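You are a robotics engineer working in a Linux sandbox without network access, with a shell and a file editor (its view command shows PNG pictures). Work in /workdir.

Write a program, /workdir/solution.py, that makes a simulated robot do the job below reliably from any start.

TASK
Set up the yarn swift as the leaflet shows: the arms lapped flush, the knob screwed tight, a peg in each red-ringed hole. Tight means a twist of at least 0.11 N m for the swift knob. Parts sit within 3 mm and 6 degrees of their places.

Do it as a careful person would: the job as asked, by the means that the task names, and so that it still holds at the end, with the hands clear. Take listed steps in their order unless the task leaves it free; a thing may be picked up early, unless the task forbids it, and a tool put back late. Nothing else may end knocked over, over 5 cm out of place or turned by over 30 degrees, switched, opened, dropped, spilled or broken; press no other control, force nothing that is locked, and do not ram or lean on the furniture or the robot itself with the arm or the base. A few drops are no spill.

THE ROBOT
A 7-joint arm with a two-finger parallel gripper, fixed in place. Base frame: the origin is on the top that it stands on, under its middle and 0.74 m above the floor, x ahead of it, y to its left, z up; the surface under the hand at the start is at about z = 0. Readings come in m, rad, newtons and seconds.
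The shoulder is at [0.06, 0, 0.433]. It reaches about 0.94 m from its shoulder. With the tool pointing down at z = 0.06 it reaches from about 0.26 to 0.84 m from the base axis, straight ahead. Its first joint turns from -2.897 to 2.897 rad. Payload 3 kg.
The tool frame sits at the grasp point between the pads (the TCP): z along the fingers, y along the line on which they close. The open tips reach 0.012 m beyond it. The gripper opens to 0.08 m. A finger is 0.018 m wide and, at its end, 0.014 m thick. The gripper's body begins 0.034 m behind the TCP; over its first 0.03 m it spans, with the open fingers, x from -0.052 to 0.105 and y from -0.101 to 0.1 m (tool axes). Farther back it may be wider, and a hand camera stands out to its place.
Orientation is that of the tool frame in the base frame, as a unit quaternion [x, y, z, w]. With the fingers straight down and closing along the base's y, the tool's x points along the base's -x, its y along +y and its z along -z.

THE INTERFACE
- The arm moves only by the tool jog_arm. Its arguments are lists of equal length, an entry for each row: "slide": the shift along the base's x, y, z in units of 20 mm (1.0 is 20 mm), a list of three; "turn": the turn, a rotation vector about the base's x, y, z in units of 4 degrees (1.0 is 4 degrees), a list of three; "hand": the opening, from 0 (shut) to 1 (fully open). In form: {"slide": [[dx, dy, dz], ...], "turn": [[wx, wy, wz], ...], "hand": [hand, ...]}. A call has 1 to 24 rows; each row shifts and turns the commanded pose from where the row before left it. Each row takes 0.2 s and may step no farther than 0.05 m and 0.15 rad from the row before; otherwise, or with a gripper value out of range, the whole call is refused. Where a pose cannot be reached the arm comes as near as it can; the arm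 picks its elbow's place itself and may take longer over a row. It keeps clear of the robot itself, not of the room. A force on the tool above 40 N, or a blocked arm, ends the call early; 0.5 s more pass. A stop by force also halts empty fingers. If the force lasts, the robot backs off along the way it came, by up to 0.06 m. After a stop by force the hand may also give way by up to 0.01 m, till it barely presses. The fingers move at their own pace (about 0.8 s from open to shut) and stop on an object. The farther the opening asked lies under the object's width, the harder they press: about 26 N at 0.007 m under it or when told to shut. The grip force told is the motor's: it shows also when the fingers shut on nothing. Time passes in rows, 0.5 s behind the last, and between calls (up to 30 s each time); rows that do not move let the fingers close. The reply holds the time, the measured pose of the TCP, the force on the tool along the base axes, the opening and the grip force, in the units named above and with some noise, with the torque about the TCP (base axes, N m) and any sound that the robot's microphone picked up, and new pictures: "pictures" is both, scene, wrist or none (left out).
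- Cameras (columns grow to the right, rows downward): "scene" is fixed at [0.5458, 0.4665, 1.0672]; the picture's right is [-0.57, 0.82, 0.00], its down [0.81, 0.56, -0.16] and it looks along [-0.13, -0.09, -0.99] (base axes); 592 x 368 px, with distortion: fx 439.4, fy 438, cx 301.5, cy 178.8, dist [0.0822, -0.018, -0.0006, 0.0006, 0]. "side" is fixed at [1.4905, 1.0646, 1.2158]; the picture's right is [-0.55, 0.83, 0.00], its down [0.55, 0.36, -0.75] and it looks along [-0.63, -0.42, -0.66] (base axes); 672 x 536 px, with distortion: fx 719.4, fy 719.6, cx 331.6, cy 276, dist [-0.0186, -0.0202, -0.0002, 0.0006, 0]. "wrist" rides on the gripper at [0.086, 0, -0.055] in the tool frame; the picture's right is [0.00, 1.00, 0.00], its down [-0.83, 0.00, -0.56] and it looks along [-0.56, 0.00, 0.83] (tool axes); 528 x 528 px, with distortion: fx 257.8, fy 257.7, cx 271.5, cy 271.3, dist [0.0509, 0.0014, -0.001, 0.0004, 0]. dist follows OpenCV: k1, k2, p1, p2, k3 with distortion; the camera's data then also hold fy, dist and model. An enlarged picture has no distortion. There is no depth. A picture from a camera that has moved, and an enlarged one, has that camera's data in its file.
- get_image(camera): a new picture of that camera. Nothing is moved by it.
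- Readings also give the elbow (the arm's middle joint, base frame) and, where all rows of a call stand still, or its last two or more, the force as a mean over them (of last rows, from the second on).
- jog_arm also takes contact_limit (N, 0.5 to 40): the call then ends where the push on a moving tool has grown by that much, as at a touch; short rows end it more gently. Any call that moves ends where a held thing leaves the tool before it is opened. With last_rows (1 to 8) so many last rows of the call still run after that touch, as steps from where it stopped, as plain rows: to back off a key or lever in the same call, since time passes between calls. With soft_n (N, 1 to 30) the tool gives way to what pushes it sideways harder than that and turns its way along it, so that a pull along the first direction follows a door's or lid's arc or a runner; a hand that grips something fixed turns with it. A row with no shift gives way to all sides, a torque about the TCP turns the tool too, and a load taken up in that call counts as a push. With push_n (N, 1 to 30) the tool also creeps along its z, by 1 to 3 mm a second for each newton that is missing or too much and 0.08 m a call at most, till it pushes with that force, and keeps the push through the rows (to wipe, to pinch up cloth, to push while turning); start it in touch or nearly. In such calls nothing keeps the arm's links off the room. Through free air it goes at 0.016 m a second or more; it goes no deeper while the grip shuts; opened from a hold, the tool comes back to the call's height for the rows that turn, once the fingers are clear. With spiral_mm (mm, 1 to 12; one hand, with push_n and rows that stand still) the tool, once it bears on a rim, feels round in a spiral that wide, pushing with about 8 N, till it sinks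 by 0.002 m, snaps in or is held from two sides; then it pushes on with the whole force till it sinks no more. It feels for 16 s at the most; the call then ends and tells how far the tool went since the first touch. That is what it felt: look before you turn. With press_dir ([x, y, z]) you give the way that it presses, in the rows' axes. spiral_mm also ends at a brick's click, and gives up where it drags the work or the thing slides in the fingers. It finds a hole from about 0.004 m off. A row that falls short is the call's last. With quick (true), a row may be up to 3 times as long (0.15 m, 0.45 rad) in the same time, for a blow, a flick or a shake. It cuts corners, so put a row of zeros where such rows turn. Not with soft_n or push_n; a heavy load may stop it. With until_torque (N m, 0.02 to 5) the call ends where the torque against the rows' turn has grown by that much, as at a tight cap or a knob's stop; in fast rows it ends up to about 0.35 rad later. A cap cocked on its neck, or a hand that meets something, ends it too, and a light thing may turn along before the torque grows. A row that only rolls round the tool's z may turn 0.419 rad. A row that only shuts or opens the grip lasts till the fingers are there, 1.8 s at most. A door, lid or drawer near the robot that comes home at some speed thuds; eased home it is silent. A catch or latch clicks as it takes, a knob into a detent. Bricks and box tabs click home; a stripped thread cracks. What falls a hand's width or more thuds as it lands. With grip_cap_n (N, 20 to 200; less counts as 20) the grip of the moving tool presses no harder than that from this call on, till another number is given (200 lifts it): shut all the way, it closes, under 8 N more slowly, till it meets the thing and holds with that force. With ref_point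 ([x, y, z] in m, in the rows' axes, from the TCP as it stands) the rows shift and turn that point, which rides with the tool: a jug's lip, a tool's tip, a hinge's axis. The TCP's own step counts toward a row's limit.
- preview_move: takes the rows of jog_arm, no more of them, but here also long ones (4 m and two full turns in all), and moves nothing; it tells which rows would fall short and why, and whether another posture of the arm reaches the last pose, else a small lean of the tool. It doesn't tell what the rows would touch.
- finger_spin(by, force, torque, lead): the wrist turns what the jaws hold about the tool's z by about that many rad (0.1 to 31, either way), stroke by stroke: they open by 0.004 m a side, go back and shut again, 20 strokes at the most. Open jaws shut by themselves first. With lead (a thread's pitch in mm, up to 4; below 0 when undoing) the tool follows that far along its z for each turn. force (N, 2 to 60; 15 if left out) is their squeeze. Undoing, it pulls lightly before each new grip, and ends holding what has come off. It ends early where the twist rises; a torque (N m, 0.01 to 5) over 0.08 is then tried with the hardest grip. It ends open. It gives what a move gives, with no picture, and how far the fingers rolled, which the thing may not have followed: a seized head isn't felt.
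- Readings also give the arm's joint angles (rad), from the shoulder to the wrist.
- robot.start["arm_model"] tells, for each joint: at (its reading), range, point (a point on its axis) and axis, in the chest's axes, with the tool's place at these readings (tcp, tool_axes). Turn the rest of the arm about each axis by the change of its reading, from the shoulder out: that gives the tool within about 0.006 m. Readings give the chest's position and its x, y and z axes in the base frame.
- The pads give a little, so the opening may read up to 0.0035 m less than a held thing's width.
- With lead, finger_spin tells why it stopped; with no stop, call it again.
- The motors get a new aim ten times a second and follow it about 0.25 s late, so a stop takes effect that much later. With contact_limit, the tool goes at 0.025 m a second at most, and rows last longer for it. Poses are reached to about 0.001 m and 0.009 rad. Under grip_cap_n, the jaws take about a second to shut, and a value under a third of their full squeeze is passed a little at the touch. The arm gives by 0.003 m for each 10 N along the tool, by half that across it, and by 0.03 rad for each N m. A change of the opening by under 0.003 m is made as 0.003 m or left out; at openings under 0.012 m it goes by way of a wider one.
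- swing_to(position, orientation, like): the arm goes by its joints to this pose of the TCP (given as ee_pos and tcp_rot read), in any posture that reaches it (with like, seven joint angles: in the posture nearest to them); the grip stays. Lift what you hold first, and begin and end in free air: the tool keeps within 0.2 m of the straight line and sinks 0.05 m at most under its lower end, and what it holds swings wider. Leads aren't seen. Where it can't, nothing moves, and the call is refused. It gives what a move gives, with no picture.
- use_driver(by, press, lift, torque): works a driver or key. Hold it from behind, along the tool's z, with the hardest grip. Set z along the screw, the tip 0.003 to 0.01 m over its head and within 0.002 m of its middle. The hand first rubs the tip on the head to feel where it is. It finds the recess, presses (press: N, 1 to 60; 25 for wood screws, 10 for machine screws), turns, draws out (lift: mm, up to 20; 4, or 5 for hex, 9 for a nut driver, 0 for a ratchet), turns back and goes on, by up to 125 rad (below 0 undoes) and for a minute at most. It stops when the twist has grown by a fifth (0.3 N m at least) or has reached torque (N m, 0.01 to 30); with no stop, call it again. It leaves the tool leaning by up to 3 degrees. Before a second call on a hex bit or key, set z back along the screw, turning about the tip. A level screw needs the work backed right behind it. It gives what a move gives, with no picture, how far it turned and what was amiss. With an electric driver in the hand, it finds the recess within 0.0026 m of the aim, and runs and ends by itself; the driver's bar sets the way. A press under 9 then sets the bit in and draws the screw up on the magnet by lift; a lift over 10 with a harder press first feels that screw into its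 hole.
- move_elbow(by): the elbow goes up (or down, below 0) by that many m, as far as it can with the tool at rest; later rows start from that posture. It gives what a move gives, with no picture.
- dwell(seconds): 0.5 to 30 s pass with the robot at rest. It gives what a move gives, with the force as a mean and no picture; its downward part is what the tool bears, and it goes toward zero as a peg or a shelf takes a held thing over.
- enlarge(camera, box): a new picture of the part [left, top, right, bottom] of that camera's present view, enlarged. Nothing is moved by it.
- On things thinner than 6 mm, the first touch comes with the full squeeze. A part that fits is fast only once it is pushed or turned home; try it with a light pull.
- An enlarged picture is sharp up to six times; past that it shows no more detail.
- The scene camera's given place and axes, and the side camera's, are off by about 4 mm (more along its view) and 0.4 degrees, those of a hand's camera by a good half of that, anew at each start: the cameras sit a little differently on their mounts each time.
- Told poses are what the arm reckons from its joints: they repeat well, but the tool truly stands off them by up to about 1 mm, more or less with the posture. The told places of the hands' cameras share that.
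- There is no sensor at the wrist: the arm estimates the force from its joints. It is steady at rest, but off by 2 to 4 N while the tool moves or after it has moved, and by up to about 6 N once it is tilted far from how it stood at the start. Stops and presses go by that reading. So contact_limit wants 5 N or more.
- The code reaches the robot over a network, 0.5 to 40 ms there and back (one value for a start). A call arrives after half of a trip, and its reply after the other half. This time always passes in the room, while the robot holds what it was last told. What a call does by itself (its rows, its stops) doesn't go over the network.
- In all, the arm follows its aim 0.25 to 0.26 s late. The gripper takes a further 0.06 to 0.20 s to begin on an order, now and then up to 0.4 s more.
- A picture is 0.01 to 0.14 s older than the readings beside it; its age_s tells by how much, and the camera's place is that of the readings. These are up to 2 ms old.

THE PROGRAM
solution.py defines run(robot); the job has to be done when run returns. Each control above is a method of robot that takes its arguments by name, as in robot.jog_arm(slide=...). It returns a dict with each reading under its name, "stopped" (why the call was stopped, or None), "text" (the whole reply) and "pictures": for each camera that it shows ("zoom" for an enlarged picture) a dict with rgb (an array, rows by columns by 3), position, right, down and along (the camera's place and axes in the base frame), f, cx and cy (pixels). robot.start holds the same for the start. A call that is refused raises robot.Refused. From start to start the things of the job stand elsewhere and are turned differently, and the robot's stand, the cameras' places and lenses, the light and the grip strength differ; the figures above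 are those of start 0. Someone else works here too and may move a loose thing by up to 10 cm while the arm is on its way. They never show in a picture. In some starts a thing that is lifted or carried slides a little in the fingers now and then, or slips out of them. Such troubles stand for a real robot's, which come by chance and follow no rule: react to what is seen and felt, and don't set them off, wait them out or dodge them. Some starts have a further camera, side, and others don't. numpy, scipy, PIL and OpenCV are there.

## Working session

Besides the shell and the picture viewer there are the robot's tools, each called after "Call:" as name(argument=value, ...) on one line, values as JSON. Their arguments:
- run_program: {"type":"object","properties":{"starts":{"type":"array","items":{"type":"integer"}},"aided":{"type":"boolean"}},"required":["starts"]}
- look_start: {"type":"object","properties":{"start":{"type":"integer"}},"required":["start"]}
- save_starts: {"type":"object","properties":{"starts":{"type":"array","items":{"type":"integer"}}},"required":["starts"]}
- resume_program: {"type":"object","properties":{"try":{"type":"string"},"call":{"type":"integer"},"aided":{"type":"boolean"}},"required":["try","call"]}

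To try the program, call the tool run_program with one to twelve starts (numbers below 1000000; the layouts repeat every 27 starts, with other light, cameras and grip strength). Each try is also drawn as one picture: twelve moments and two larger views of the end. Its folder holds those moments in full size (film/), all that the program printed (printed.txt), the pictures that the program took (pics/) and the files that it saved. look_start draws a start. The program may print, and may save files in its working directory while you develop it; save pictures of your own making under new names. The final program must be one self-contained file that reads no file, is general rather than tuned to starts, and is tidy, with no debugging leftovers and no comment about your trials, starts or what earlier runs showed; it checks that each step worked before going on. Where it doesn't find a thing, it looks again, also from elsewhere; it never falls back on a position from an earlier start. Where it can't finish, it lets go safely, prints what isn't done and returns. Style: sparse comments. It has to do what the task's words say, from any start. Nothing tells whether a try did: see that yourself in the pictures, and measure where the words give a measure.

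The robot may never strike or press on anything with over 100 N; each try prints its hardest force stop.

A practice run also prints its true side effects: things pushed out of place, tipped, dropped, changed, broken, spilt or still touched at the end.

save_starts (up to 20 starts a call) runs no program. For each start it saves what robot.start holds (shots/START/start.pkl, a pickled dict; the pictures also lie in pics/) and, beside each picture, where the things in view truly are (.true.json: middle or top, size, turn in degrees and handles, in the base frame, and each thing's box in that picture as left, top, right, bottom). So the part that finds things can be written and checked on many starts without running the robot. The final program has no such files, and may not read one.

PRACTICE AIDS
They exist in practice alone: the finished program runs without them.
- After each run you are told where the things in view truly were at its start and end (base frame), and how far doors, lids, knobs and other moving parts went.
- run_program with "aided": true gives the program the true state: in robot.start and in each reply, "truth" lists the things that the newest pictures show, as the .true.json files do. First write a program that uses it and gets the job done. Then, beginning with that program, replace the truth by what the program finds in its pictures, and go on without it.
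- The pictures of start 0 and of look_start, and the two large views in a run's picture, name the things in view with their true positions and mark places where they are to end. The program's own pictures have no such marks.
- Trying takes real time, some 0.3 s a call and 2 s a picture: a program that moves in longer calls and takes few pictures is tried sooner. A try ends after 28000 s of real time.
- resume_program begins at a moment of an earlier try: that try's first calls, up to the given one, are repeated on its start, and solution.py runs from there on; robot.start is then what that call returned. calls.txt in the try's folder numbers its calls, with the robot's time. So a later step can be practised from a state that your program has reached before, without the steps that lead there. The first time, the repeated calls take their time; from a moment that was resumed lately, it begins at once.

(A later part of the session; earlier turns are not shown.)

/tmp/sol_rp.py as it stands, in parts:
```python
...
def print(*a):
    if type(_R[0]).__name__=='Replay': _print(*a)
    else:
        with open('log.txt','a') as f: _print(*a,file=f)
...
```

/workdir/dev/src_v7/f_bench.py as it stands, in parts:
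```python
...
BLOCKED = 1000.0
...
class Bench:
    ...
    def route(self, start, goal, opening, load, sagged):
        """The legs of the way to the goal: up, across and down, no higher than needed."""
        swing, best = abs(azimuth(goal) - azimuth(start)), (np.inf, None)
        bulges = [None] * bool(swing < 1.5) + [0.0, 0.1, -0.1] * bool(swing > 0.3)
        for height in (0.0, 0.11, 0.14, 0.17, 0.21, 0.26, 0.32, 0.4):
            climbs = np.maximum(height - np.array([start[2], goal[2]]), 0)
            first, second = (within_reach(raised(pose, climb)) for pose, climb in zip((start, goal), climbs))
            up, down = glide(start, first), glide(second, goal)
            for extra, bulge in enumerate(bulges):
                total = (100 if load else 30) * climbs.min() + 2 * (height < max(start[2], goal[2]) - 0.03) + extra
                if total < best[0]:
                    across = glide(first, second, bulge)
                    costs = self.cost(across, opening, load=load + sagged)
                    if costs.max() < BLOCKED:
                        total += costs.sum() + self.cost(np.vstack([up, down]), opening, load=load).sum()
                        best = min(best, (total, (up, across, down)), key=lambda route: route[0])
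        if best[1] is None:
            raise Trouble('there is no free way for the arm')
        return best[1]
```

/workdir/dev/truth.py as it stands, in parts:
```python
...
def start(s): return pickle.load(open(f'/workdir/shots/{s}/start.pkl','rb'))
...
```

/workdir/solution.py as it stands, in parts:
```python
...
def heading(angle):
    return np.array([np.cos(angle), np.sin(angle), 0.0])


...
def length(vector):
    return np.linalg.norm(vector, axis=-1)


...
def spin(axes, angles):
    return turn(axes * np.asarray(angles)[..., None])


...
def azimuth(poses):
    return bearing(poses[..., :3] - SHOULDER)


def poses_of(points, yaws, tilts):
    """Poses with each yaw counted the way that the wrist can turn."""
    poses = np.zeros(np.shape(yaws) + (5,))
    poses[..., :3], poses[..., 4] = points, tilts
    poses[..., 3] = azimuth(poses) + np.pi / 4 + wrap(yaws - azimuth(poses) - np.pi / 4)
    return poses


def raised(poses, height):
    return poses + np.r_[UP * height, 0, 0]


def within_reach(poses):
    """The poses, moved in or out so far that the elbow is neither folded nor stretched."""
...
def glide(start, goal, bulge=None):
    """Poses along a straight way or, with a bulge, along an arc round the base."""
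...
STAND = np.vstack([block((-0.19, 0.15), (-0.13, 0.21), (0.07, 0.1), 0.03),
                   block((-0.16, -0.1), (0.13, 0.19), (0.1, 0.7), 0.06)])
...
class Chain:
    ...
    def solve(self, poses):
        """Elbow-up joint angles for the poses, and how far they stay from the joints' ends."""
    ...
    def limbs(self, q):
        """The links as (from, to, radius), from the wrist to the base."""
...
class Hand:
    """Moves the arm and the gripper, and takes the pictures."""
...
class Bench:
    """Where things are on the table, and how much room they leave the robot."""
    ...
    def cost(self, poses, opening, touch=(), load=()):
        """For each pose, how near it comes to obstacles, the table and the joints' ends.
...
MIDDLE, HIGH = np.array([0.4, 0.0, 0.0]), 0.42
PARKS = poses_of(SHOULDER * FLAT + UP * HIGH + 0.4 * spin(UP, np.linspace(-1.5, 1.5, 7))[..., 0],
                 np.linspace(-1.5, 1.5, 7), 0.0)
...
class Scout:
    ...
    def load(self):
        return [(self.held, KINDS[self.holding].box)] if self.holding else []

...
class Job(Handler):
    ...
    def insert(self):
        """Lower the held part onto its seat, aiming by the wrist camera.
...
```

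View /workdir/runs/075_start270/pics/000_side.png

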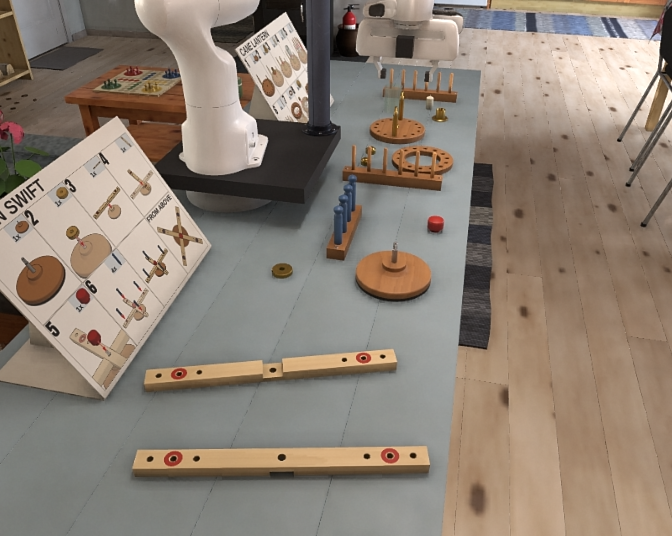

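View /workdir/runs/075_start270/pics/000_scene.png

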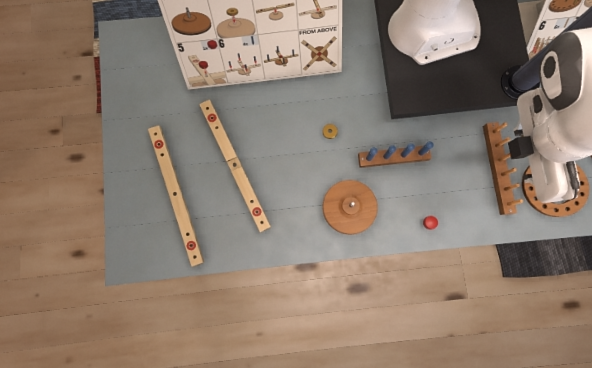

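```bash
cd /workdir/dev; cat > y1.py <<'EOF'
import pickle, sys, glob, numpy as np
sys.path.insert(0,'/workdir')
import importlib.util
spec=importlib.util.spec_from_file_location('sol','/workdir/solution.py'); S=importlib.util.module_from_spec(spec); spec.loader.exec_module(S)
np.set_printoptions(precision=3, suppress=True, linewidth=200)
class R: pass
rows=[]
for d in sorted(glob.glob('/workdir/shots/*/start.pkl'), key=lambda s:int(s.split('/')[-2])):
    st=pickle.load(open(d,'rb')); r=R(); r.start=st
    h=S.Hand(r); b=S.Bench(h.chain); p=h.pose
    hi=S.within_reach(S.raised(p,max(S.HIGH-p[2],0)))
    print(d.split('/')[-2], p, 'az %.2f'%S.azimuth(p), np.array(st['joint angles']), b.cost(np.array([p,hi]),0.08))
EOF
python3 y1.py
```

```text
0 [0.183 0.411 0.322 0.002 0.   ] az 1.28 [ 1.257 -0.187  0.023  2.594  0.007  0.737  1.272] [0.003 0.   ]
1 [ 0.421 -0.241  0.35   0.002 -0.   ] az -0.59 [ 0.253 -0.335 -0.843  2.539 -0.332  0.857 -0.342] [0.001 0.   ]
2 [ 0.487  0.075  0.302  0.002 -0.   ] az 0.17 [ 0.124 -0.131  0.049  2.597  0.01   0.675  0.164] [0.003 0.   ]
3 [ 0.485 -0.017  0.263 -0.     0.   ] az -0.04 [ 0.71  -0.075 -0.766  2.641 -0.099  0.557  0.03 ] [0.006 0.   ]
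4 [ 0.176  0.452  0.289 -0.     0.   ] az 1.32 [ 1.3   -0.012  0.017  2.496  0.     0.658  1.319] [0.001 0.   ]
5 [0.536 0.125 0.346 0.    0.   ] az 0.26 [ 0.243 -0.051  0.014  2.368  0.002  0.826  0.257] [0. 0.]
6 [ 0.424  0.136  0.308 -0.004  0.002] az 0.36 [ 0.337 -0.274  0.023  2.728  0.01   0.689  0.353] [0.023 0.003]
8 [ 0.485  0.011  0.258 -0.     0.   ] az 0.03 [ 0.105 -0.04  -0.08   2.644 -0.007  0.538  0.031] [0.006 0.   ]
9 [0.359 0.326 0.326 0.    0.   ] az 0.83 [ 0.798 -0.155  0.031  2.548  0.007  0.749  0.824] [0.001 0.   ]
10 [ 0.03   0.433  0.347 -0.004  0.002] az 1.64 [ 1.031 -0.265  0.609  2.546  0.208  0.829  1.485] [0.003 0.004]
11 [ 0.329 -0.336  0.344  0.     0.   ] az -0.90 [-0.881 -0.227 -0.014  2.569 -0.003  0.799 -0.894] [0.002 0.   ]
12 [ 0.342  0.353  0.298 -0.     0.   ] az 0.90 [ 0.86  -0.07   0.037  2.538  0.003  0.672  0.894] [0.001 0.   ]
13 [ 0.131 -0.485  0.318 -0.002  0.   ] az -1.43 [-1.41  -0.009 -0.016  2.4    0.     0.749 -1.426] [0. 0.]
14 [ 0.318  0.367  0.266  0.    -0.002] az 0.96 [ 0.953 -0.003  0.007  2.566  0.     0.578  0.96 ] [0.002 0.   ]
15 [ 0.021  0.388  0.313  0.002 -0.002] az 1.67 [ 1.07  -0.344  0.637  2.714  0.304  0.731  1.447] [0.05  0.066]
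16 [ 0.471  0.034  0.34   0.    -0.002] az 0.08 [ 0.037 -0.276  0.045  2.628  0.017  0.787  0.07 ] [0.005 0.001]
17 [ 0.422 -0.24   0.32   0.     0.   ] az -0.59 [-0.586 -0.169  0.     2.58   0.     0.73  -0.585] [0.002 0.   ]
18 [ 0.391  0.287  0.267 -0.002  0.002] az 0.71 [ 0.689 -0.033  0.024  2.599  0.003  0.578  0.712] [0.003 0.   ]
19 [ 0.382  0.3    0.298 -0.002  0.   ] az 0.75 [ 0.696 -0.103  0.056  2.578  0.01   0.665  0.745] [0.002 0.   ]
20 [ 0.479  0.029  0.293 -0.     0.002] az 0.07 [ 0.021 -0.147  0.051  2.642  0.012  0.648  0.061] [0.005 0.001]
21 [ 0.468  0.155  0.353 -0.004 -0.002] az 0.36 [ 0.332 -0.225  0.03   2.541  0.009  0.822  0.358] [0.001 0.   ]
22 [ 0.506  0.24   0.312  0.002 -0.002] az 0.49 [ 0.496  0.045 -0.002  2.349  0.     0.745  0.492] [0. 0.]
23 [ 0.427  0.231  0.351 -0.     0.002] az 0.56 [ 0.531 -0.229  0.031  2.552  0.01   0.82   0.555] [0.001 0.   ]
24 [ 0.485 -0.003  0.351  0.     0.   ] az -0.01 [-0.003 -0.257 -0.003  2.576  0.     0.82  -0.005] [0.002 0.   ]
25 [ 0.487  0.275  0.302  0.002 -0.   ] az 0.57 [0.567 0.072 0.005 2.349 0.    0.723 0.571] [0. 0.]
26 [ 0.037  0.532  0.313 -0.002  0.   ] az 1.61 [ 1.717  0.115 -0.103  2.257  0.017  0.768  1.604] [0.101 0.007]
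27 [ 0.473  0.108  0.271  0.002 -0.   ] az 0.25 [ 0.209 -0.072  0.045  2.634  0.005  0.579  0.25 ] [0.005 0.   ]
28 [0.283 0.298 0.251 0.    0.   ] az 0.93 [ 0.878 -0.164  0.054  2.813  0.017  0.49   0.915] [0.098 0.004]
29 [ 0.422 -0.325  0.277  0.     0.   ] az -0.73 [-0.693  0.065 -0.038  2.438  0.005  0.639 -0.735] [0. 0.]
30 [0.381 0.352 0.346 0.002 0.   ] az 0.83 [ 0.78  -0.094  0.051  2.419  0.005  0.819  0.827] [0. 0.]
31 [0.455 0.168 0.33  0.    0.   ] az 0.40 [ 0.368 -0.201  0.033  2.585  0.01   0.757  0.393] [0.002 0.   ]
32 [ 0.354  0.345  0.334 -0.004  0.002] az 0.86 [ 0.803 -0.141  0.061  2.506  0.014  0.777  0.857] [0.001 0.   ]
33 [ 0.485  0.006  0.335 -0.     0.002] az 0.02 [ 0.002 -0.227  0.014  2.594  0.005  0.778  0.012] [0.002 0.   ]
34 [0.112 0.428 0.266 0.    0.   ] az 1.45 [ 1.353 -0.047  0.098  2.621  0.009  0.567  1.443] [0.005 0.   ]
35 [ 0.109 -0.496  0.28   0.     0.   ] az -1.47 [-1.456  0.091 -0.016  2.393  0.002  0.658 -1.475] [0. 0.]
36 [0.476 0.165 0.3   0.    0.   ] az 0.38 [ 0.325 -0.086  0.054  2.55   0.007  0.675  0.374] [0.001 0.   ]
37 [0.298 0.4   0.258 0.    0.   ] az 1.03 [ 1.011  0.056  0.023  2.513 -0.002  0.571  1.035] [0.001 0.   ]
38 [ 0.485  0.28   0.266 -0.002  0.   ] az 0.58 [0.583 0.145 0.    2.363 0.002 0.634 0.583] [0. 0.]
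39 [ 0.393 -0.253  0.292  0.     0.   ] az -0.65 [-0.649 -0.148 -0.002  2.651  0.     0.639 -0.649] [0.006 0.001]
242 [ 0.467  0.131  0.324 -0.002 -0.002] az 0.31 [ 0.159 -0.197  0.154  2.597  0.044  0.738  0.281] [0.003 0.   ]
251 [ 0.485 -0.241  0.272  0.     0.   ] az -0.52 [-0.471  0.084 -0.044  2.431  0.007  0.628 -0.52 ] [0. 0.]
270 [-0.043  0.382  0.287  0.     0.002] az 1.84 [ 1.063 -0.281  0.82   2.714  0.344  0.649  1.585] [   3.302 1011.136]
1000 [ 0.485  0.081  0.33  -0.     0.   ] az 0.19 [ 0.159 -0.194  0.028  2.576  0.009  0.759  0.182] [0.002 0.   ]
1001 [ 0.339  0.347  0.254 -0.     0.   ] az 0.90 [0.89  0.019 0.007 2.58  0.    0.543 0.895] [0.002 0.   ]
1002 [ 0.554  0.082  0.258  0.002 -0.   ] az 0.16 [ 0.161  0.143  0.003  2.395 -0.002  0.604  0.164] [0. 0.]
1003 [ 0.383  0.322  0.317 -0.002  0.002] az 0.78 [ 0.742 -0.099  0.042  2.513  0.007  0.728  0.78 ] [0.001 0.   ]
1004 [ 0.14   0.503  0.319  0.004 -0.002] az 1.41 [ 1.412  0.04   0.     2.335 -0.003  0.766  1.412] [0.003 0.001]
1005 [ 0.484 -0.031  0.313 -0.002  0.002] az -0.07 [ 0.065 -0.18  -0.14   2.613 -0.04   0.709 -0.042] [0.003 0.   ]
1007 [ 0.166 -0.512  0.351  0.     0.   ] az -1.37 [-1.33   0.026 -0.037  2.258  0.002  0.857 -1.368] [0. 0.]
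1008 [ 0.347  0.303  0.263 -0.     0.   ] az 0.81 [ 0.752 -0.077  0.061  2.667  0.009  0.552  0.805] [0.009 0.001]
1009 [0.465 0.084 0.313 0.    0.   ] az 0.20 [ 0.166 -0.213  0.04   2.649  0.014  0.703  0.194] [0.006 0.001]
1010 [0.497 0.257 0.315 0.    0.   ] az 0.53 [0.527 0.042 0.005 2.344 0.    0.756 0.532] [0. 0.]
1011 [ 0.316  0.289  0.345 -0.     0.   ] az 0.85 [ 0.796 -0.368  0.052  2.7    0.026  0.81   0.827] [0.014 0.002]
1012 [ 0.15  -0.402  0.291  0.002 -0.   ] az -1.35 [-1.347 -0.164 -0.002  2.669  0.     0.639 -1.351] [0.009 0.001]
1013 [-0.077  0.546  0.334 -0.    -0.   ] az 1.82 [ 2.185  0.173 -0.379  2.129  0.086  0.855  1.756] [3.819 0.245]
1014 [ 0.015  0.444  0.298  0.002 -0.   ] az 1.67 [ 1.03  -0.106  0.651  2.555  0.103  0.674  1.597] [0.006 0.007]
1015 [ 0.52  -0.15   0.291 -0.006  0.   ] az -0.32 [-0.298  0.03  -0.017  2.438  0.003  0.677 -0.312] [0. 0.]
1016 [ 0.45  -0.16   0.332 -0.002 -0.   ] az -0.39 [ 0.251 -0.283 -0.651  2.602 -0.244  0.782 -0.204] [0.003 0.   ]
1017 [0.152 0.398 0.301 0.    0.   ] az 1.34 [ 1.307 -0.201  0.038  2.676  0.012  0.667  1.335] [0.01  0.001]
1018 [ 0.338 -0.268  0.325  0.     0.   ] az -0.77 [-0.764 -0.325 -0.002  2.724  0.     0.742 -0.764] [0.021 0.004]
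1019 [ 0.377  0.301  0.258 -0.     0.   ] az 0.76 [ 0.745 -0.009  0.014  2.606  0.     0.546  0.761] [0.003 0.   ]
1020 [ 0.517 -0.085  0.256 -0.     0.   ] az -0.18 [-0.857  0.079  0.665  2.515 -0.091  0.565 -0.117] [0.001 0.   ]
```

```bash
cd /workdir/dev; cat > y2.py <<'EOF'
import pickle, sys, glob, numpy as np
import importlib.util
spec=importlib.util.spec_from_file_location('sol','/workdir/solution.py'); S=importlib.util.module_from_spec(spec); spec.loader.exec_module(S)
np.set_printoptions(precision=3, suppress=True, linewidth=200)
class R: pass
st=pickle.load(open('/workdir/shots/270/start.pkl','rb')); r=R(); r.start=st
h=S.Hand(r); b=S.Bench(h.chain); p=h.pose
print(h.chain.range)
hi=S.within_reach(S.raised(p,max(S.HIGH-p[2],0)))
q,sp=h.chain.solve(np.array([p,hi])); print(q,sp)
tall=S.STAND[S.STAND[:,2]>0.095]
for name,qq in (('model',q),('real',np.array([st['joint angles']]))):
    for k,(a,e,rad) in enumerate(h.chain.limbs(qq)):
        span,off=(e-a)[:,None],tall-a[:,None]
        sh=np.clip((off*span).sum(2)/(span**2).sum(2),0,1)
        print(name,k,S.length(off-sh[...,None]*span).min(1)-rad)
for goal in S.PARKS[-2:]:
    print(b.cost(S.glide(hi,goal,0.0),0.08))
# map of cost over azimuth, radius at HIGH
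for rad in (0.3,0.35,0.4,0.45,0.5,0.55,0.6):
    az=np.arange(1.4,2.3,0.1)
    P=S.within_reach(S.poses_of(S.SHOULDER*S.FLAT+S.UP*S.HIGH+rad*S.spin(S.UP,az)[...,0],0*az,0.0))
    print(rad,b.cost(P,0.08))
EOF
python3 y2.py; grep -n "271" /dev/null; cut -c1-200 ../runs/075_start271/calls.txt | head -60 | tr '\n' ';'
```

```text
[[-2.862  2.862]
 [-1.728  1.728]
 [-2.862  2.862]
 [ 0.105  3.037]
 [-2.862  2.862]
 [-0.576  3.124]
 [-3.648  2.077]]
[[ 1.835 -0.2    0.     2.724  0.003  0.617  1.832]
 [ 1.835 -0.453  0.     2.563  0.002  1.031  1.833]] [0.245 0.243]
model 0 [0.145 0.145]
model 1 [0.076 0.074]
model 2 [0.013 0.004]
model 3 [0.046 0.047]
model 4 [0.1   0.173]
model 5 [0.128 0.128]
model 6 [-0.09 -0.09]
real 0 [0.145]
real 1 [0.062]
real 2 [-0.015]
real 3 [0.001]
real 4 [0.081]
real 5 [0.127]
real 6 [-0.09]
[1011.136    2.02     0.36     0.065    0.013    0.003    0.002    0.001    0.001    0.001    0.001    0.001    0.001    0.001    0.001    0.001    0.001    0.001]
[1011.136    4.466    1.789    0.716    0.286    0.115    0.047    0.019    0.009    0.004    0.002    0.002    0.001    0.001]
0.3 [   0.087    0.121    0.929 1018.633 1041.813 1041.937 1042.839 2045.727 2045.727]
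0.35 [   0.011    0.014    0.079    2.202 1041.767 1041.937 1042.838 2045.727 2045.727]
0.4 [   0.001    0.001    0.004    0.085    2.514 1041.937 1042.838 2045.727 2045.727]
0.45 [   0.       0.       0.002    0.013    0.214    6.149 1042.838 2045.727 2045.727]
0.5 [   0.       0.001    0.002    0.008    0.048    0.503 1010.217 2045.727 2045.727]
0.55 [   0.002    0.007    0.017    0.039    0.091    0.275    1.989 2019.419 2045.727]
0.6 [   0.003    0.02     0.127    0.729    3.43  1012.031 1028.161 2040.295 2031.21 ]
1 2.0 s jog_arm;2 2.0 s get_image;3 3.4 s jog_arm;4 5.2 s swing_to;5 6.2 s swing_to;6 7.3 s swing_to;7 8.5 s jog_arm;8 8.5 s get_image;9 12.6 s jog_arm;10 14.3 s swing_to;11 15.8 s swing_to;12 17.4 s swing_to;13 19.6 s jog_arm;14 20.6 s dwell;15 20.6 s get_image;16 23.5 s jog_arm;17 24.5 s dwell;18 24.5 s get_image;19 25.8 s jog_arm;20 27.3 s swing_to;21 28.6 s swing_to;22 30.1 s swing_to;23 31.2 s jog_arm;24 32.4 s jog_arm;25 33.4 s dwell;26 33.4 s get_image;27 36.3 s jog_arm;28 37.4 s jog_arm;29 38.4 s dwell;30 38.5 s get_image;31 39.8 s jog_arm;32 41.3 s swing_to;33 42.7 s swing_to;34 44.2 s swing_to;35 45.3 s jog_arm;36 46.3 s dwell;37 46.3 s get_image;38 49.3 s jog_arm;39 50.3 s dwell;40 50.3 s get_image;41 54.1 s jog_arm;42 55.1 s dwell;43 55.1 s get_image;44 56.5 s jog_arm;45 57.7 s swing_to;46 58.9 s swing_to;47 60.4 s jog_arm;48 61.4 s dwell;49 61.4 s get_image;50 64.3 s jog_arm;51 65.3 s dwell;52 65.3 s get_image;53 66.6 s jog_arm;54 68.1 s swing_to;55 69.4 s swing_to;56 70.9 s swing_to;57 72.0 s jog_arm;58 73.0 s dwell;59 73.0 s get_image;60 75.9 s jog_arm;
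```

View /workdir/runs/075_start271/film.png

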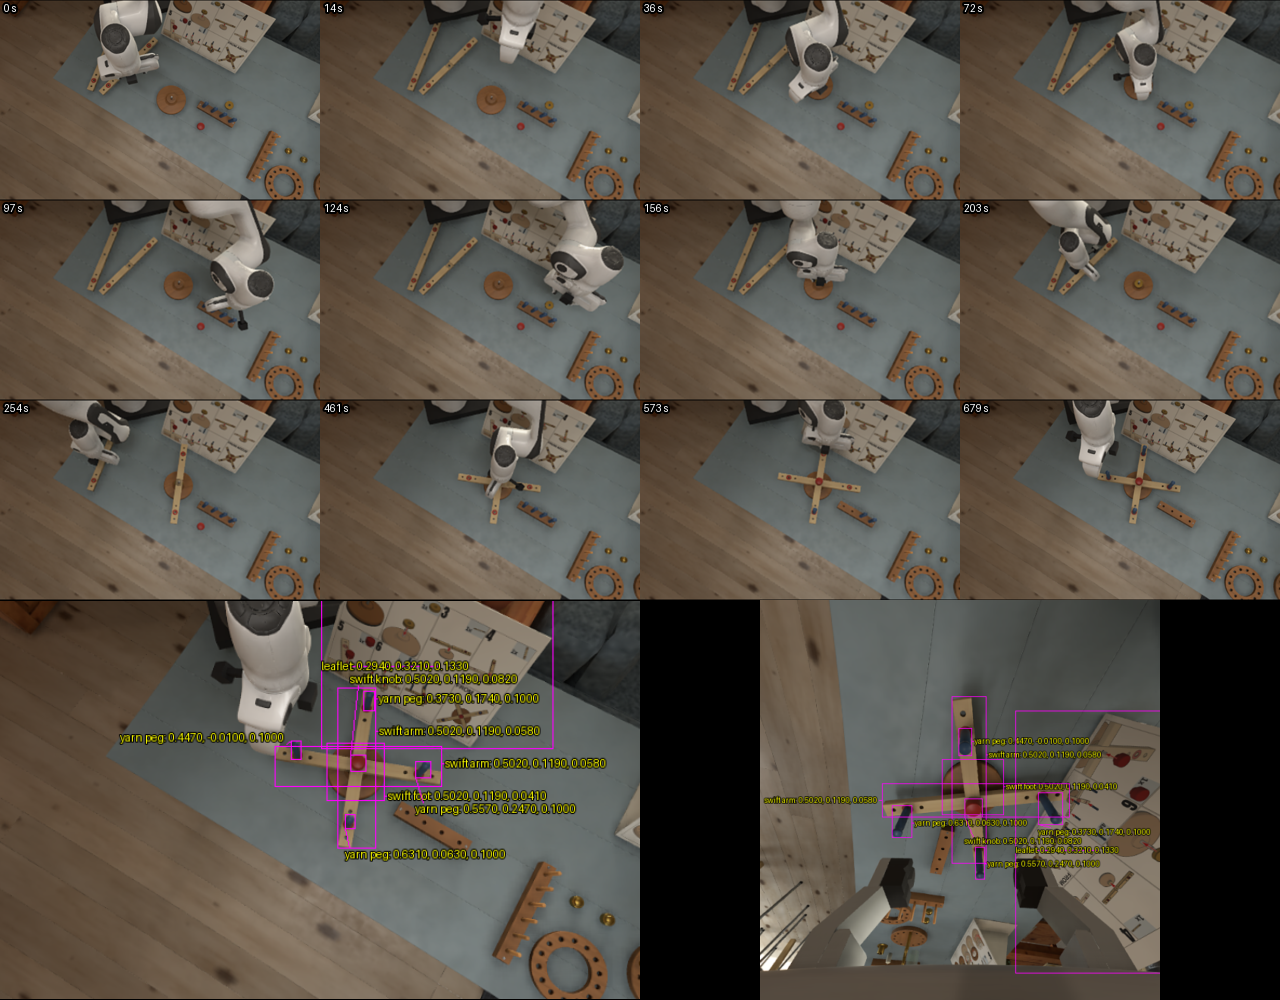

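```bash
cd /workdir/dev; python3 - <<'EOF'
p='src/f_bench.py'; s=open(p).read()
old='''                    if costs.max() < BLOCKED:
                        total += costs.sum()'''
new='''                    leaving = min(np.argmax(costs < BLOCKED), 8) * (height > 0.3)
                    if costs[leaving:].max() < BLOCKED:
                        total += costs.sum()'''
assert old in s
s=s.replace(old,new)
old='''        """The legs of the way to the goal: up, across and down, no higher than needed."""
'''
new='''        """The legs of the way to the goal: up, across and down, no higher than needed.

        High above the table, it may begin by leaving a spot that is too close to something.
        """
'''
assert old in s
s=s.replace(old,new)
open(p,'w').write(s)
EOF
python3 build.py; cat > y3.py <<'EOF'
import pickle, numpy as np
import importlib.util
spec=importlib.util.spec_from_file_location('sol','/workdir/solution.py'); S=importlib.util.module_from_spec(spec); spec.loader.exec_module(S)
class R: pass
st=pickle.load(open('/workdir/shots/270/start.pkl','rb')); r=R(); r.start=st
h=S.Hand(r); b=S.Bench(h.chain)
for rad in (0.33,0.4,0.48,0.56,0.62):
    out=[]
    for az in (-2.4,-2.1,-1.8,1.7,1.8,1.9,2.0,2.07):
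        p=np.r_[S.SHOULDER*S.FLAT+S.UP*S.HIGH+rad*S.heading(az),0,0]
        p=S.within_reach(p); ok=0
        for g in S.PARKS:
            try: b.route(p,g,0.08,[],[]); ok+=1
            except S.Trouble: pass
        out.append(ok)
    print(rad,out)
EOF
python3 y3.py
```

```text
1799 lines
0.33 [7, 7, 7, 7, 7, 7, 7, 7]
0.4 [7, 7, 7, 7, 7, 7, 7, 7]
0.48 [7, 7, 7, 7, 7, 7, 7, 7]
0.56 [7, 7, 7, 7, 7, 7, 7, 7]
0.62 [7, 7, 7, 7, 7, 7, 7, 7]
```

Call:
run_program(starts=[270], aided=true)

```text
start 270: the program ran to its end; ended at 626 s after 342 calls; force stops 0; side effects: none; picture: runs/077_start270/film.png
truly, at the start (base frame, m): swift foot middle [0.271, 0.42, 0.041], turned -177.0 degrees; thrust ring middle [0.298, 0.211, 0.005], turned 130.0 degrees; swift arm middle [0.558, 0.277, 0.009], turned 110.0 degrees; swift arm middle [0.715, 0.339, 0.009], turned -76.0 degrees; yarn peg middle [0.207, 0.3, 0.057], turned 180.0 degrees; yarn peg middle [0.162, 0.3, 0.057], turned 180.0 degrees; yarn peg middle [0.117, 0.3, 0.057], turned 180.0 degrees; yarn peg middle [0.072, 0.3, 0.057], turned 180.0 degrees; swift knob middle [0.075, 0.481, 0.014], turned 54.0 degrees; lantern cane middle [-0.12, 0.379, 0.047], turned 180.0 degrees; lantern cane middle [-0.12, 0.417, 0.047], turned 180.0 degrees; lantern cane middle [-0.12, 0.341, 0.047], turned 180.0 degrees; lantern cane middle [-0.12, 0.455, 0.047], turned 180.0 degrees; lantern cane middle [-0.12, 0.303, 0.047], turned 180.0 degrees; lantern cane middle [-0.12, 0.265, 0.047], turned 180.0 degrees; knurled nut middle [-0.21, 0.28, 0.009], turned 180.0 degrees
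truly, at the end (base frame, m): swift foot middle [0.272, 0.42, 0.041], turned -178.0 degrees; thrust ring middle [0.272, 0.42, 0.045], turned 158.0 degrees; swift arm middle [0.272, 0.42, 0.058], turned 14.0 degrees; swift arm middle [0.272, 0.42, 0.058], turned -76.0 degrees; yarn peg middle [0.136, 0.386, 0.1], turned -178.0 degrees; yarn peg middle [0.408, 0.454, 0.1], turned -136.0 degrees; yarn peg middle [0.305, 0.284, 0.1], turned 62.0 degrees; yarn peg middle [0.238, 0.556, 0.1], turned -166.0 degrees; swift knob middle [0.272, 0.42, 0.082], turned 18.0 degrees
```

Call:
save_starts(starts=[2700,2727,2754,2781,2808,2835,2862,2889,2710,2737,2764,2791,2714,2741,2768,2795,2715,2742,2769,2796])

```text
shots/2700: start.pkl, pics/000_scene.true.json, pics/000_wrist.true.json, pics/000_side.true.json
shots/2727: start.pkl, pics/000_scene.true.json, pics/000_wrist.true.json, pics/000_side.true.json
shots/2754: start.pkl, pics/000_scene.true.json, pics/000_wrist.true.json, pics/000_side.true.json
shots/2781: start.pkl, pics/000_scene.true.json, pics/000_wrist.true.json, pics/000_side.true.json
shots/2808: start.pkl, pics/000_scene.true.json, pics/000_wrist.true.json, pics/000_side.true.json
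shots/2835: start.pkl, pics/000_scene.true.json, pics/000_wrist.true.json, pics/000_side.true.json
shots/2862: start.pkl, pics/000_scene.true.json, pics/000_wrist.true.json, pics/000_side.true.json
shots/2889: start.pkl, pics/000_scene.true.json, pics/000_wrist.true.json, pics/000_side.true.json
shots/2710: start.pkl, 
shots/2737: start.pkl, 
shots/2764: start.pkl, 
shots/2791: start.pkl, 
shots/2714: start.pkl, pics/000_scene.true.json, pics/000_wrist.true.json, pics/000_side.true.json
shots/2741: start.pkl, pics/000_scene.true.json, pics/000_wrist.true.json, pics/000_side.true.json
shots/2768: start.pkl, pics/000_scene.true.json, pics/000_wrist.true.json, pics/000_side.true.json
shots/2795: start.pkl, pics/000_scene.true.json, pics/000_wrist.true.json, pics/000_side.true.json
shots/2715: start.pkl, pics/000_scene.true.json, pics/000_wrist.true.json, pics/000_side.true.json
shots/2742: start.pkl, pics/000_scene.true.json, pics/000_wrist.true.json, pics/000_side.true.json
shots/2769: start.pkl, pics/000_scene.true.json, pics/000_wrist.true.json, pics/000_side.true.json
shots/2796: start.pkl, pics/000_scene.true.json, pics/000_wrist.true.json, pics/000_side.true.json
```

Call:
save_starts(starts=[2726,2753,2780,2807,2704,2731,2758,2785,2707,2734,2761,2788,2713,2740,2767,2794,2708,2735,2762,2789])

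```text
shots/2726: start.pkl, pics/000_scene.true.json, pics/000_wrist.true.json, pics/000_side.true.json
shots/2753: start.pkl, pics/000_scene.true.json, pics/000_wrist.true.json, pics/000_side.true.json
shots/2780: start.pkl, pics/000_scene.true.json, pics/000_wrist.true.json, pics/000_side.true.json
shots/2807: start.pkl, pics/000_scene.true.json, pics/000_wrist.true.json, pics/000_side.true.json
shots/2704: start.pkl, pics/000_scene.true.json, pics/000_wrist.true.json, pics/000_side.true.json
shots/2731: start.pkl, pics/000_scene.true.json, pics/000_wrist.true.json, pics/000_side.true.json
shots/2758: start.pkl, pics/000_scene.true.json, pics/000_wrist.true.json, pics/000_side.true.json
shots/2785: start.pkl, pics/000_scene.true.json, pics/000_wrist.true.json, pics/000_side.true.json
shots/2707: start.pkl, pics/000_scene.true.json, pics/000_wrist.true.json, pics/000_side.true.json
shots/2734: start.pkl, pics/000_scene.true.json, pics/000_wrist.true.json, pics/000_side.true.json
shots/2761: start.pkl, pics/000_scene.true.json, pics/000_wrist.true.json, pics/000_side.true.json
shots/2788: start.pkl, pics/000_scene.true.json, pics/000_wrist.true.json, pics/000_side.true.json
shots/2713: start.pkl, pics/000_scene.true.json, pics/000_wrist.true.json, pics/000_side.true.json
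shots/2740: start.pkl, pics/000_scene.true.json, pics/000_wrist.true.json, pics/000_side.true.json
shots/2767: start.pkl, pics/000_scene.true.json, pics/000_wrist.true.json, pics/000_side.true.json
shots/2794: start.pkl, pics/000_scene.true.json, pics/000_wrist.true.json, pics/000_side.true.json
shots/2708: start.pkl, pics/000_scene.true.json, pics/000_wrist.true.json, pics/000_side.true.json
shots/2735: start.pkl, pics/000_scene.true.json, pics/000_wrist.true.json, pics/000_side.true.json
shots/2762: start.pkl, pics/000_scene.true.json, pics/000_wrist.true.json, pics/000_side.true.json
shots/2789: start.pkl, pics/000_scene.true.json, pics/000_wrist.true.json, pics/000_side.true.json
```

```bash
cd /workdir/dev; python3 y1.py | awk '$1>=2700'; grep -ln "survey\|sightings" *.py | head -20
```

```text
2700 [0.4   0.263 0.272 0.    0.002] az 0.66 [ 0.62  -0.068  0.038  2.625  0.005  0.586  0.653] [0.004 0.   ]
2704 [0.317 0.352 0.284 0.    0.   ] az 0.94 [ 0.887 -0.08   0.054  2.599  0.007  0.623  0.934] [0.003 0.   ]
2707 [0.088 0.431 0.335 0.    0.   ] az 1.51 [ 1.288 -0.208  0.22   2.571  0.065  0.773  1.457] [0.002 0.   ]
2708 [ 0.303 -0.446  0.247 -0.    -0.002] az -1.07 [-1.061  0.182 -0.01   2.375  0.003  0.581 -1.073] [0. 0.]
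2710 [ 0.472  0.113  0.293 -0.     0.   ] az 0.27 [ 0.223 -0.127  0.045  2.621  0.009  0.646  0.26 ] [0.004 0.   ]
2713 [ 0.409 -0.261  0.298 -0.     0.   ] az -0.64 [-0.609 -0.113 -0.033  2.592 -0.007  0.665 -0.637] [0.002 0.   ]
2714 [0.359 0.412 0.306 0.    0.   ] az 0.94 [ 0.929  0.065  0.014  2.342 -0.002  0.733  0.942] [0. 0.]
2715 [-0.007  0.496  0.279 -0.     0.   ] az 1.71 [ 1.983  0.099 -0.276  2.388  0.045  0.66   1.674] [0.242 0.009]
2726 [ 0.075  0.373  0.305 -0.     0.   ] az 1.53 [ 1.257 -0.33   0.297  2.777  0.15   0.688  1.422] [0.054 0.006]
2727 [0.201 0.422 0.3   0.    0.   ] az 1.25 [ 1.182 -0.094  0.068  2.562  0.01   0.674  1.241] [0.002 0.   ]
2731 [ 0.48   0.06   0.284 -0.     0.   ] az 0.14 [ 0.098 -0.11   0.047  2.635  0.009  0.618  0.136] [0.005 0.001]
2734 [0.42  0.361 0.343 0.    0.002] az 0.79 [0.771 0.003 0.012 2.311 0.    0.831 0.785] [0. 0.]
2735 [ 0.495  0.015  0.286 -0.     0.   ] az 0.04 [ 0.066 -0.089 -0.031  2.599 -0.005  0.63   0.038] [0.003 0.   ]
2737 [0.436 0.349 0.265 0.    0.   ] az 0.75 [ 0.744  0.157  0.003  2.349 -0.002  0.635  0.749] [0. 0.]
2740 [ 0.199 -0.392  0.317 -0.002  0.   ] az -1.23 [-1.229 -0.216 -0.002  2.639  0.     0.719 -1.229] [0.005 0.001]
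2741 [ 0.307  0.397  0.311  0.002 -0.   ] az 1.02 [ 0.976 -0.056  0.04   2.48   0.003  0.717  1.012] [0. 0.]
2742 [ 0.511  0.13   0.339 -0.002  0.002] az 0.28 [ 0.77  -0.117 -0.489  2.449 -0.077  0.799  0.339] [0. 0.]
2753 [0.478 0.078 0.329 0.    0.002] az 0.18 [ 0.145 -0.211  0.04   2.597  0.01   0.757  0.176] [0.003 0.001]
2754 [0.27  0.437 0.276 0.    0.   ] az 1.12 [1.122 0.065 0.    2.443 0.    0.634 1.122] [0. 0.]
2758 [0.464 0.153 0.276 0.002 0.002] az 0.36 [ 0.332 -0.07   0.03   2.613  0.003  0.6    0.358] [0.003 0.   ]
2761 [ 0.232  0.351  0.288 -0.002  0.   ] az 1.11 [ 1.087 -0.218  0.03   2.737  0.012  0.623  1.108] [0.027 0.002]
2762 [ 0.426 -0.235  0.266  0.     0.   ] az -0.57 [-0.567 -0.04  -0.003  2.611  0.     0.571 -0.571] [0.003 0.   ]
2764 [0.5   0.193 0.289 0.    0.   ] az 0.41 [0.41  0.026 0.002 2.45  0.    0.665 0.412] [0. 0.]
2767 [ 0.362 -0.355  0.276 -0.002  0.   ] az -0.87 [-0.857  0.017 -0.009  2.503  0.     0.621 -0.866] [0.001 0.   ]
2768 [0.263 0.359 0.346 0.002 0.   ] az 1.06 [ 1.03  -0.284  0.026  2.618  0.009  0.81   1.047] [0.004 0.001]
2769 [ 0.517  0.215  0.336 -0.     0.   ] az 0.44 [0.414 0.    0.026 2.335 0.    0.808 0.44 ] [0. 0.]
2780 [0.126 0.545 0.246 0.    0.   ] az 1.45 [ 1.473  0.283 -0.021  2.225  0.009  0.635  1.445] [0.006 0.004]
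2781 [ 0.046  0.463  0.254  0.002 -0.   ] az 1.60 [ 1.641  0.061 -0.04   2.524  0.005  0.557  1.595] [0.038 0.001]
2785 [0.053 0.482 0.248 0.002 0.   ] az 1.58 [ 1.747  0.122 -0.159  2.459  0.037  0.562  1.557] [0.069 0.001]
2788 [0.455 0.17  0.287 0.004 0.002] az 0.41 [ 0.356 -0.103  0.052  2.615  0.012  0.632  0.393] [0.004 0.   ]
2789 [ 0.481 -0.059  0.275 -0.     0.002] az -0.14 [ 0.733 -0.133 -0.895  2.634 -0.185  0.6   -0.007] [0.005 0.   ]
2791 [0.107 0.462 0.346 0.    0.   ] az 1.47 [ 1.244 -0.133  0.225  2.457  0.04   0.815  1.44 ] [0.001 0.   ]
2794 [ 0.278 -0.431  0.32   0.     0.   ] az -1.10 [-1.103 -0.031  0.     2.421  0.     0.75  -1.103] [0. 0.]
2795 [-0.101  0.448  0.335  0.     0.   ] az 1.92 [ 1.18  -0.105  0.737  2.431  0.098  0.791  1.845] [0.779 2.556]
2796 [ 0.154  0.372  0.339  0.002 -0.   ] az 1.32 [ 1.299 -0.365  0.026  2.717  0.014  0.787  1.311] [0.019 0.003]
2807 [ 0.159  0.403  0.313 -0.     0.   ] az 1.33 [ 1.306 -0.208  0.024  2.646  0.007  0.703  1.325] [0.006 0.001]
2808 [ 0.477  0.088  0.311 -0.     0.   ] az 0.21 [ 0.166 -0.173  0.042  2.611  0.012  0.703  0.199] [0.003 0.   ]
2835 [ 0.058  0.517  0.33  -0.    -0.   ] az 1.58 [ 1.578  0.042 -0.002  2.299  0.     0.803  1.574] [0.02  0.002]
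2862 [ 0.111  0.413  0.316 -0.002  0.   ] az 1.45 [ 1.3   -0.213  0.152  2.639  0.049  0.716  1.412] [0.005 0.001]
2889 [ 0.086  0.537  0.271  0.002 -0.   ] az 1.52 [ 1.606  0.204 -0.084  2.262  0.028  0.675  1.501] [0.028 0.004]
dbg.py
final_v5.py
final_v6.py
final_v7.py
lf4.py
t_spot.py
```

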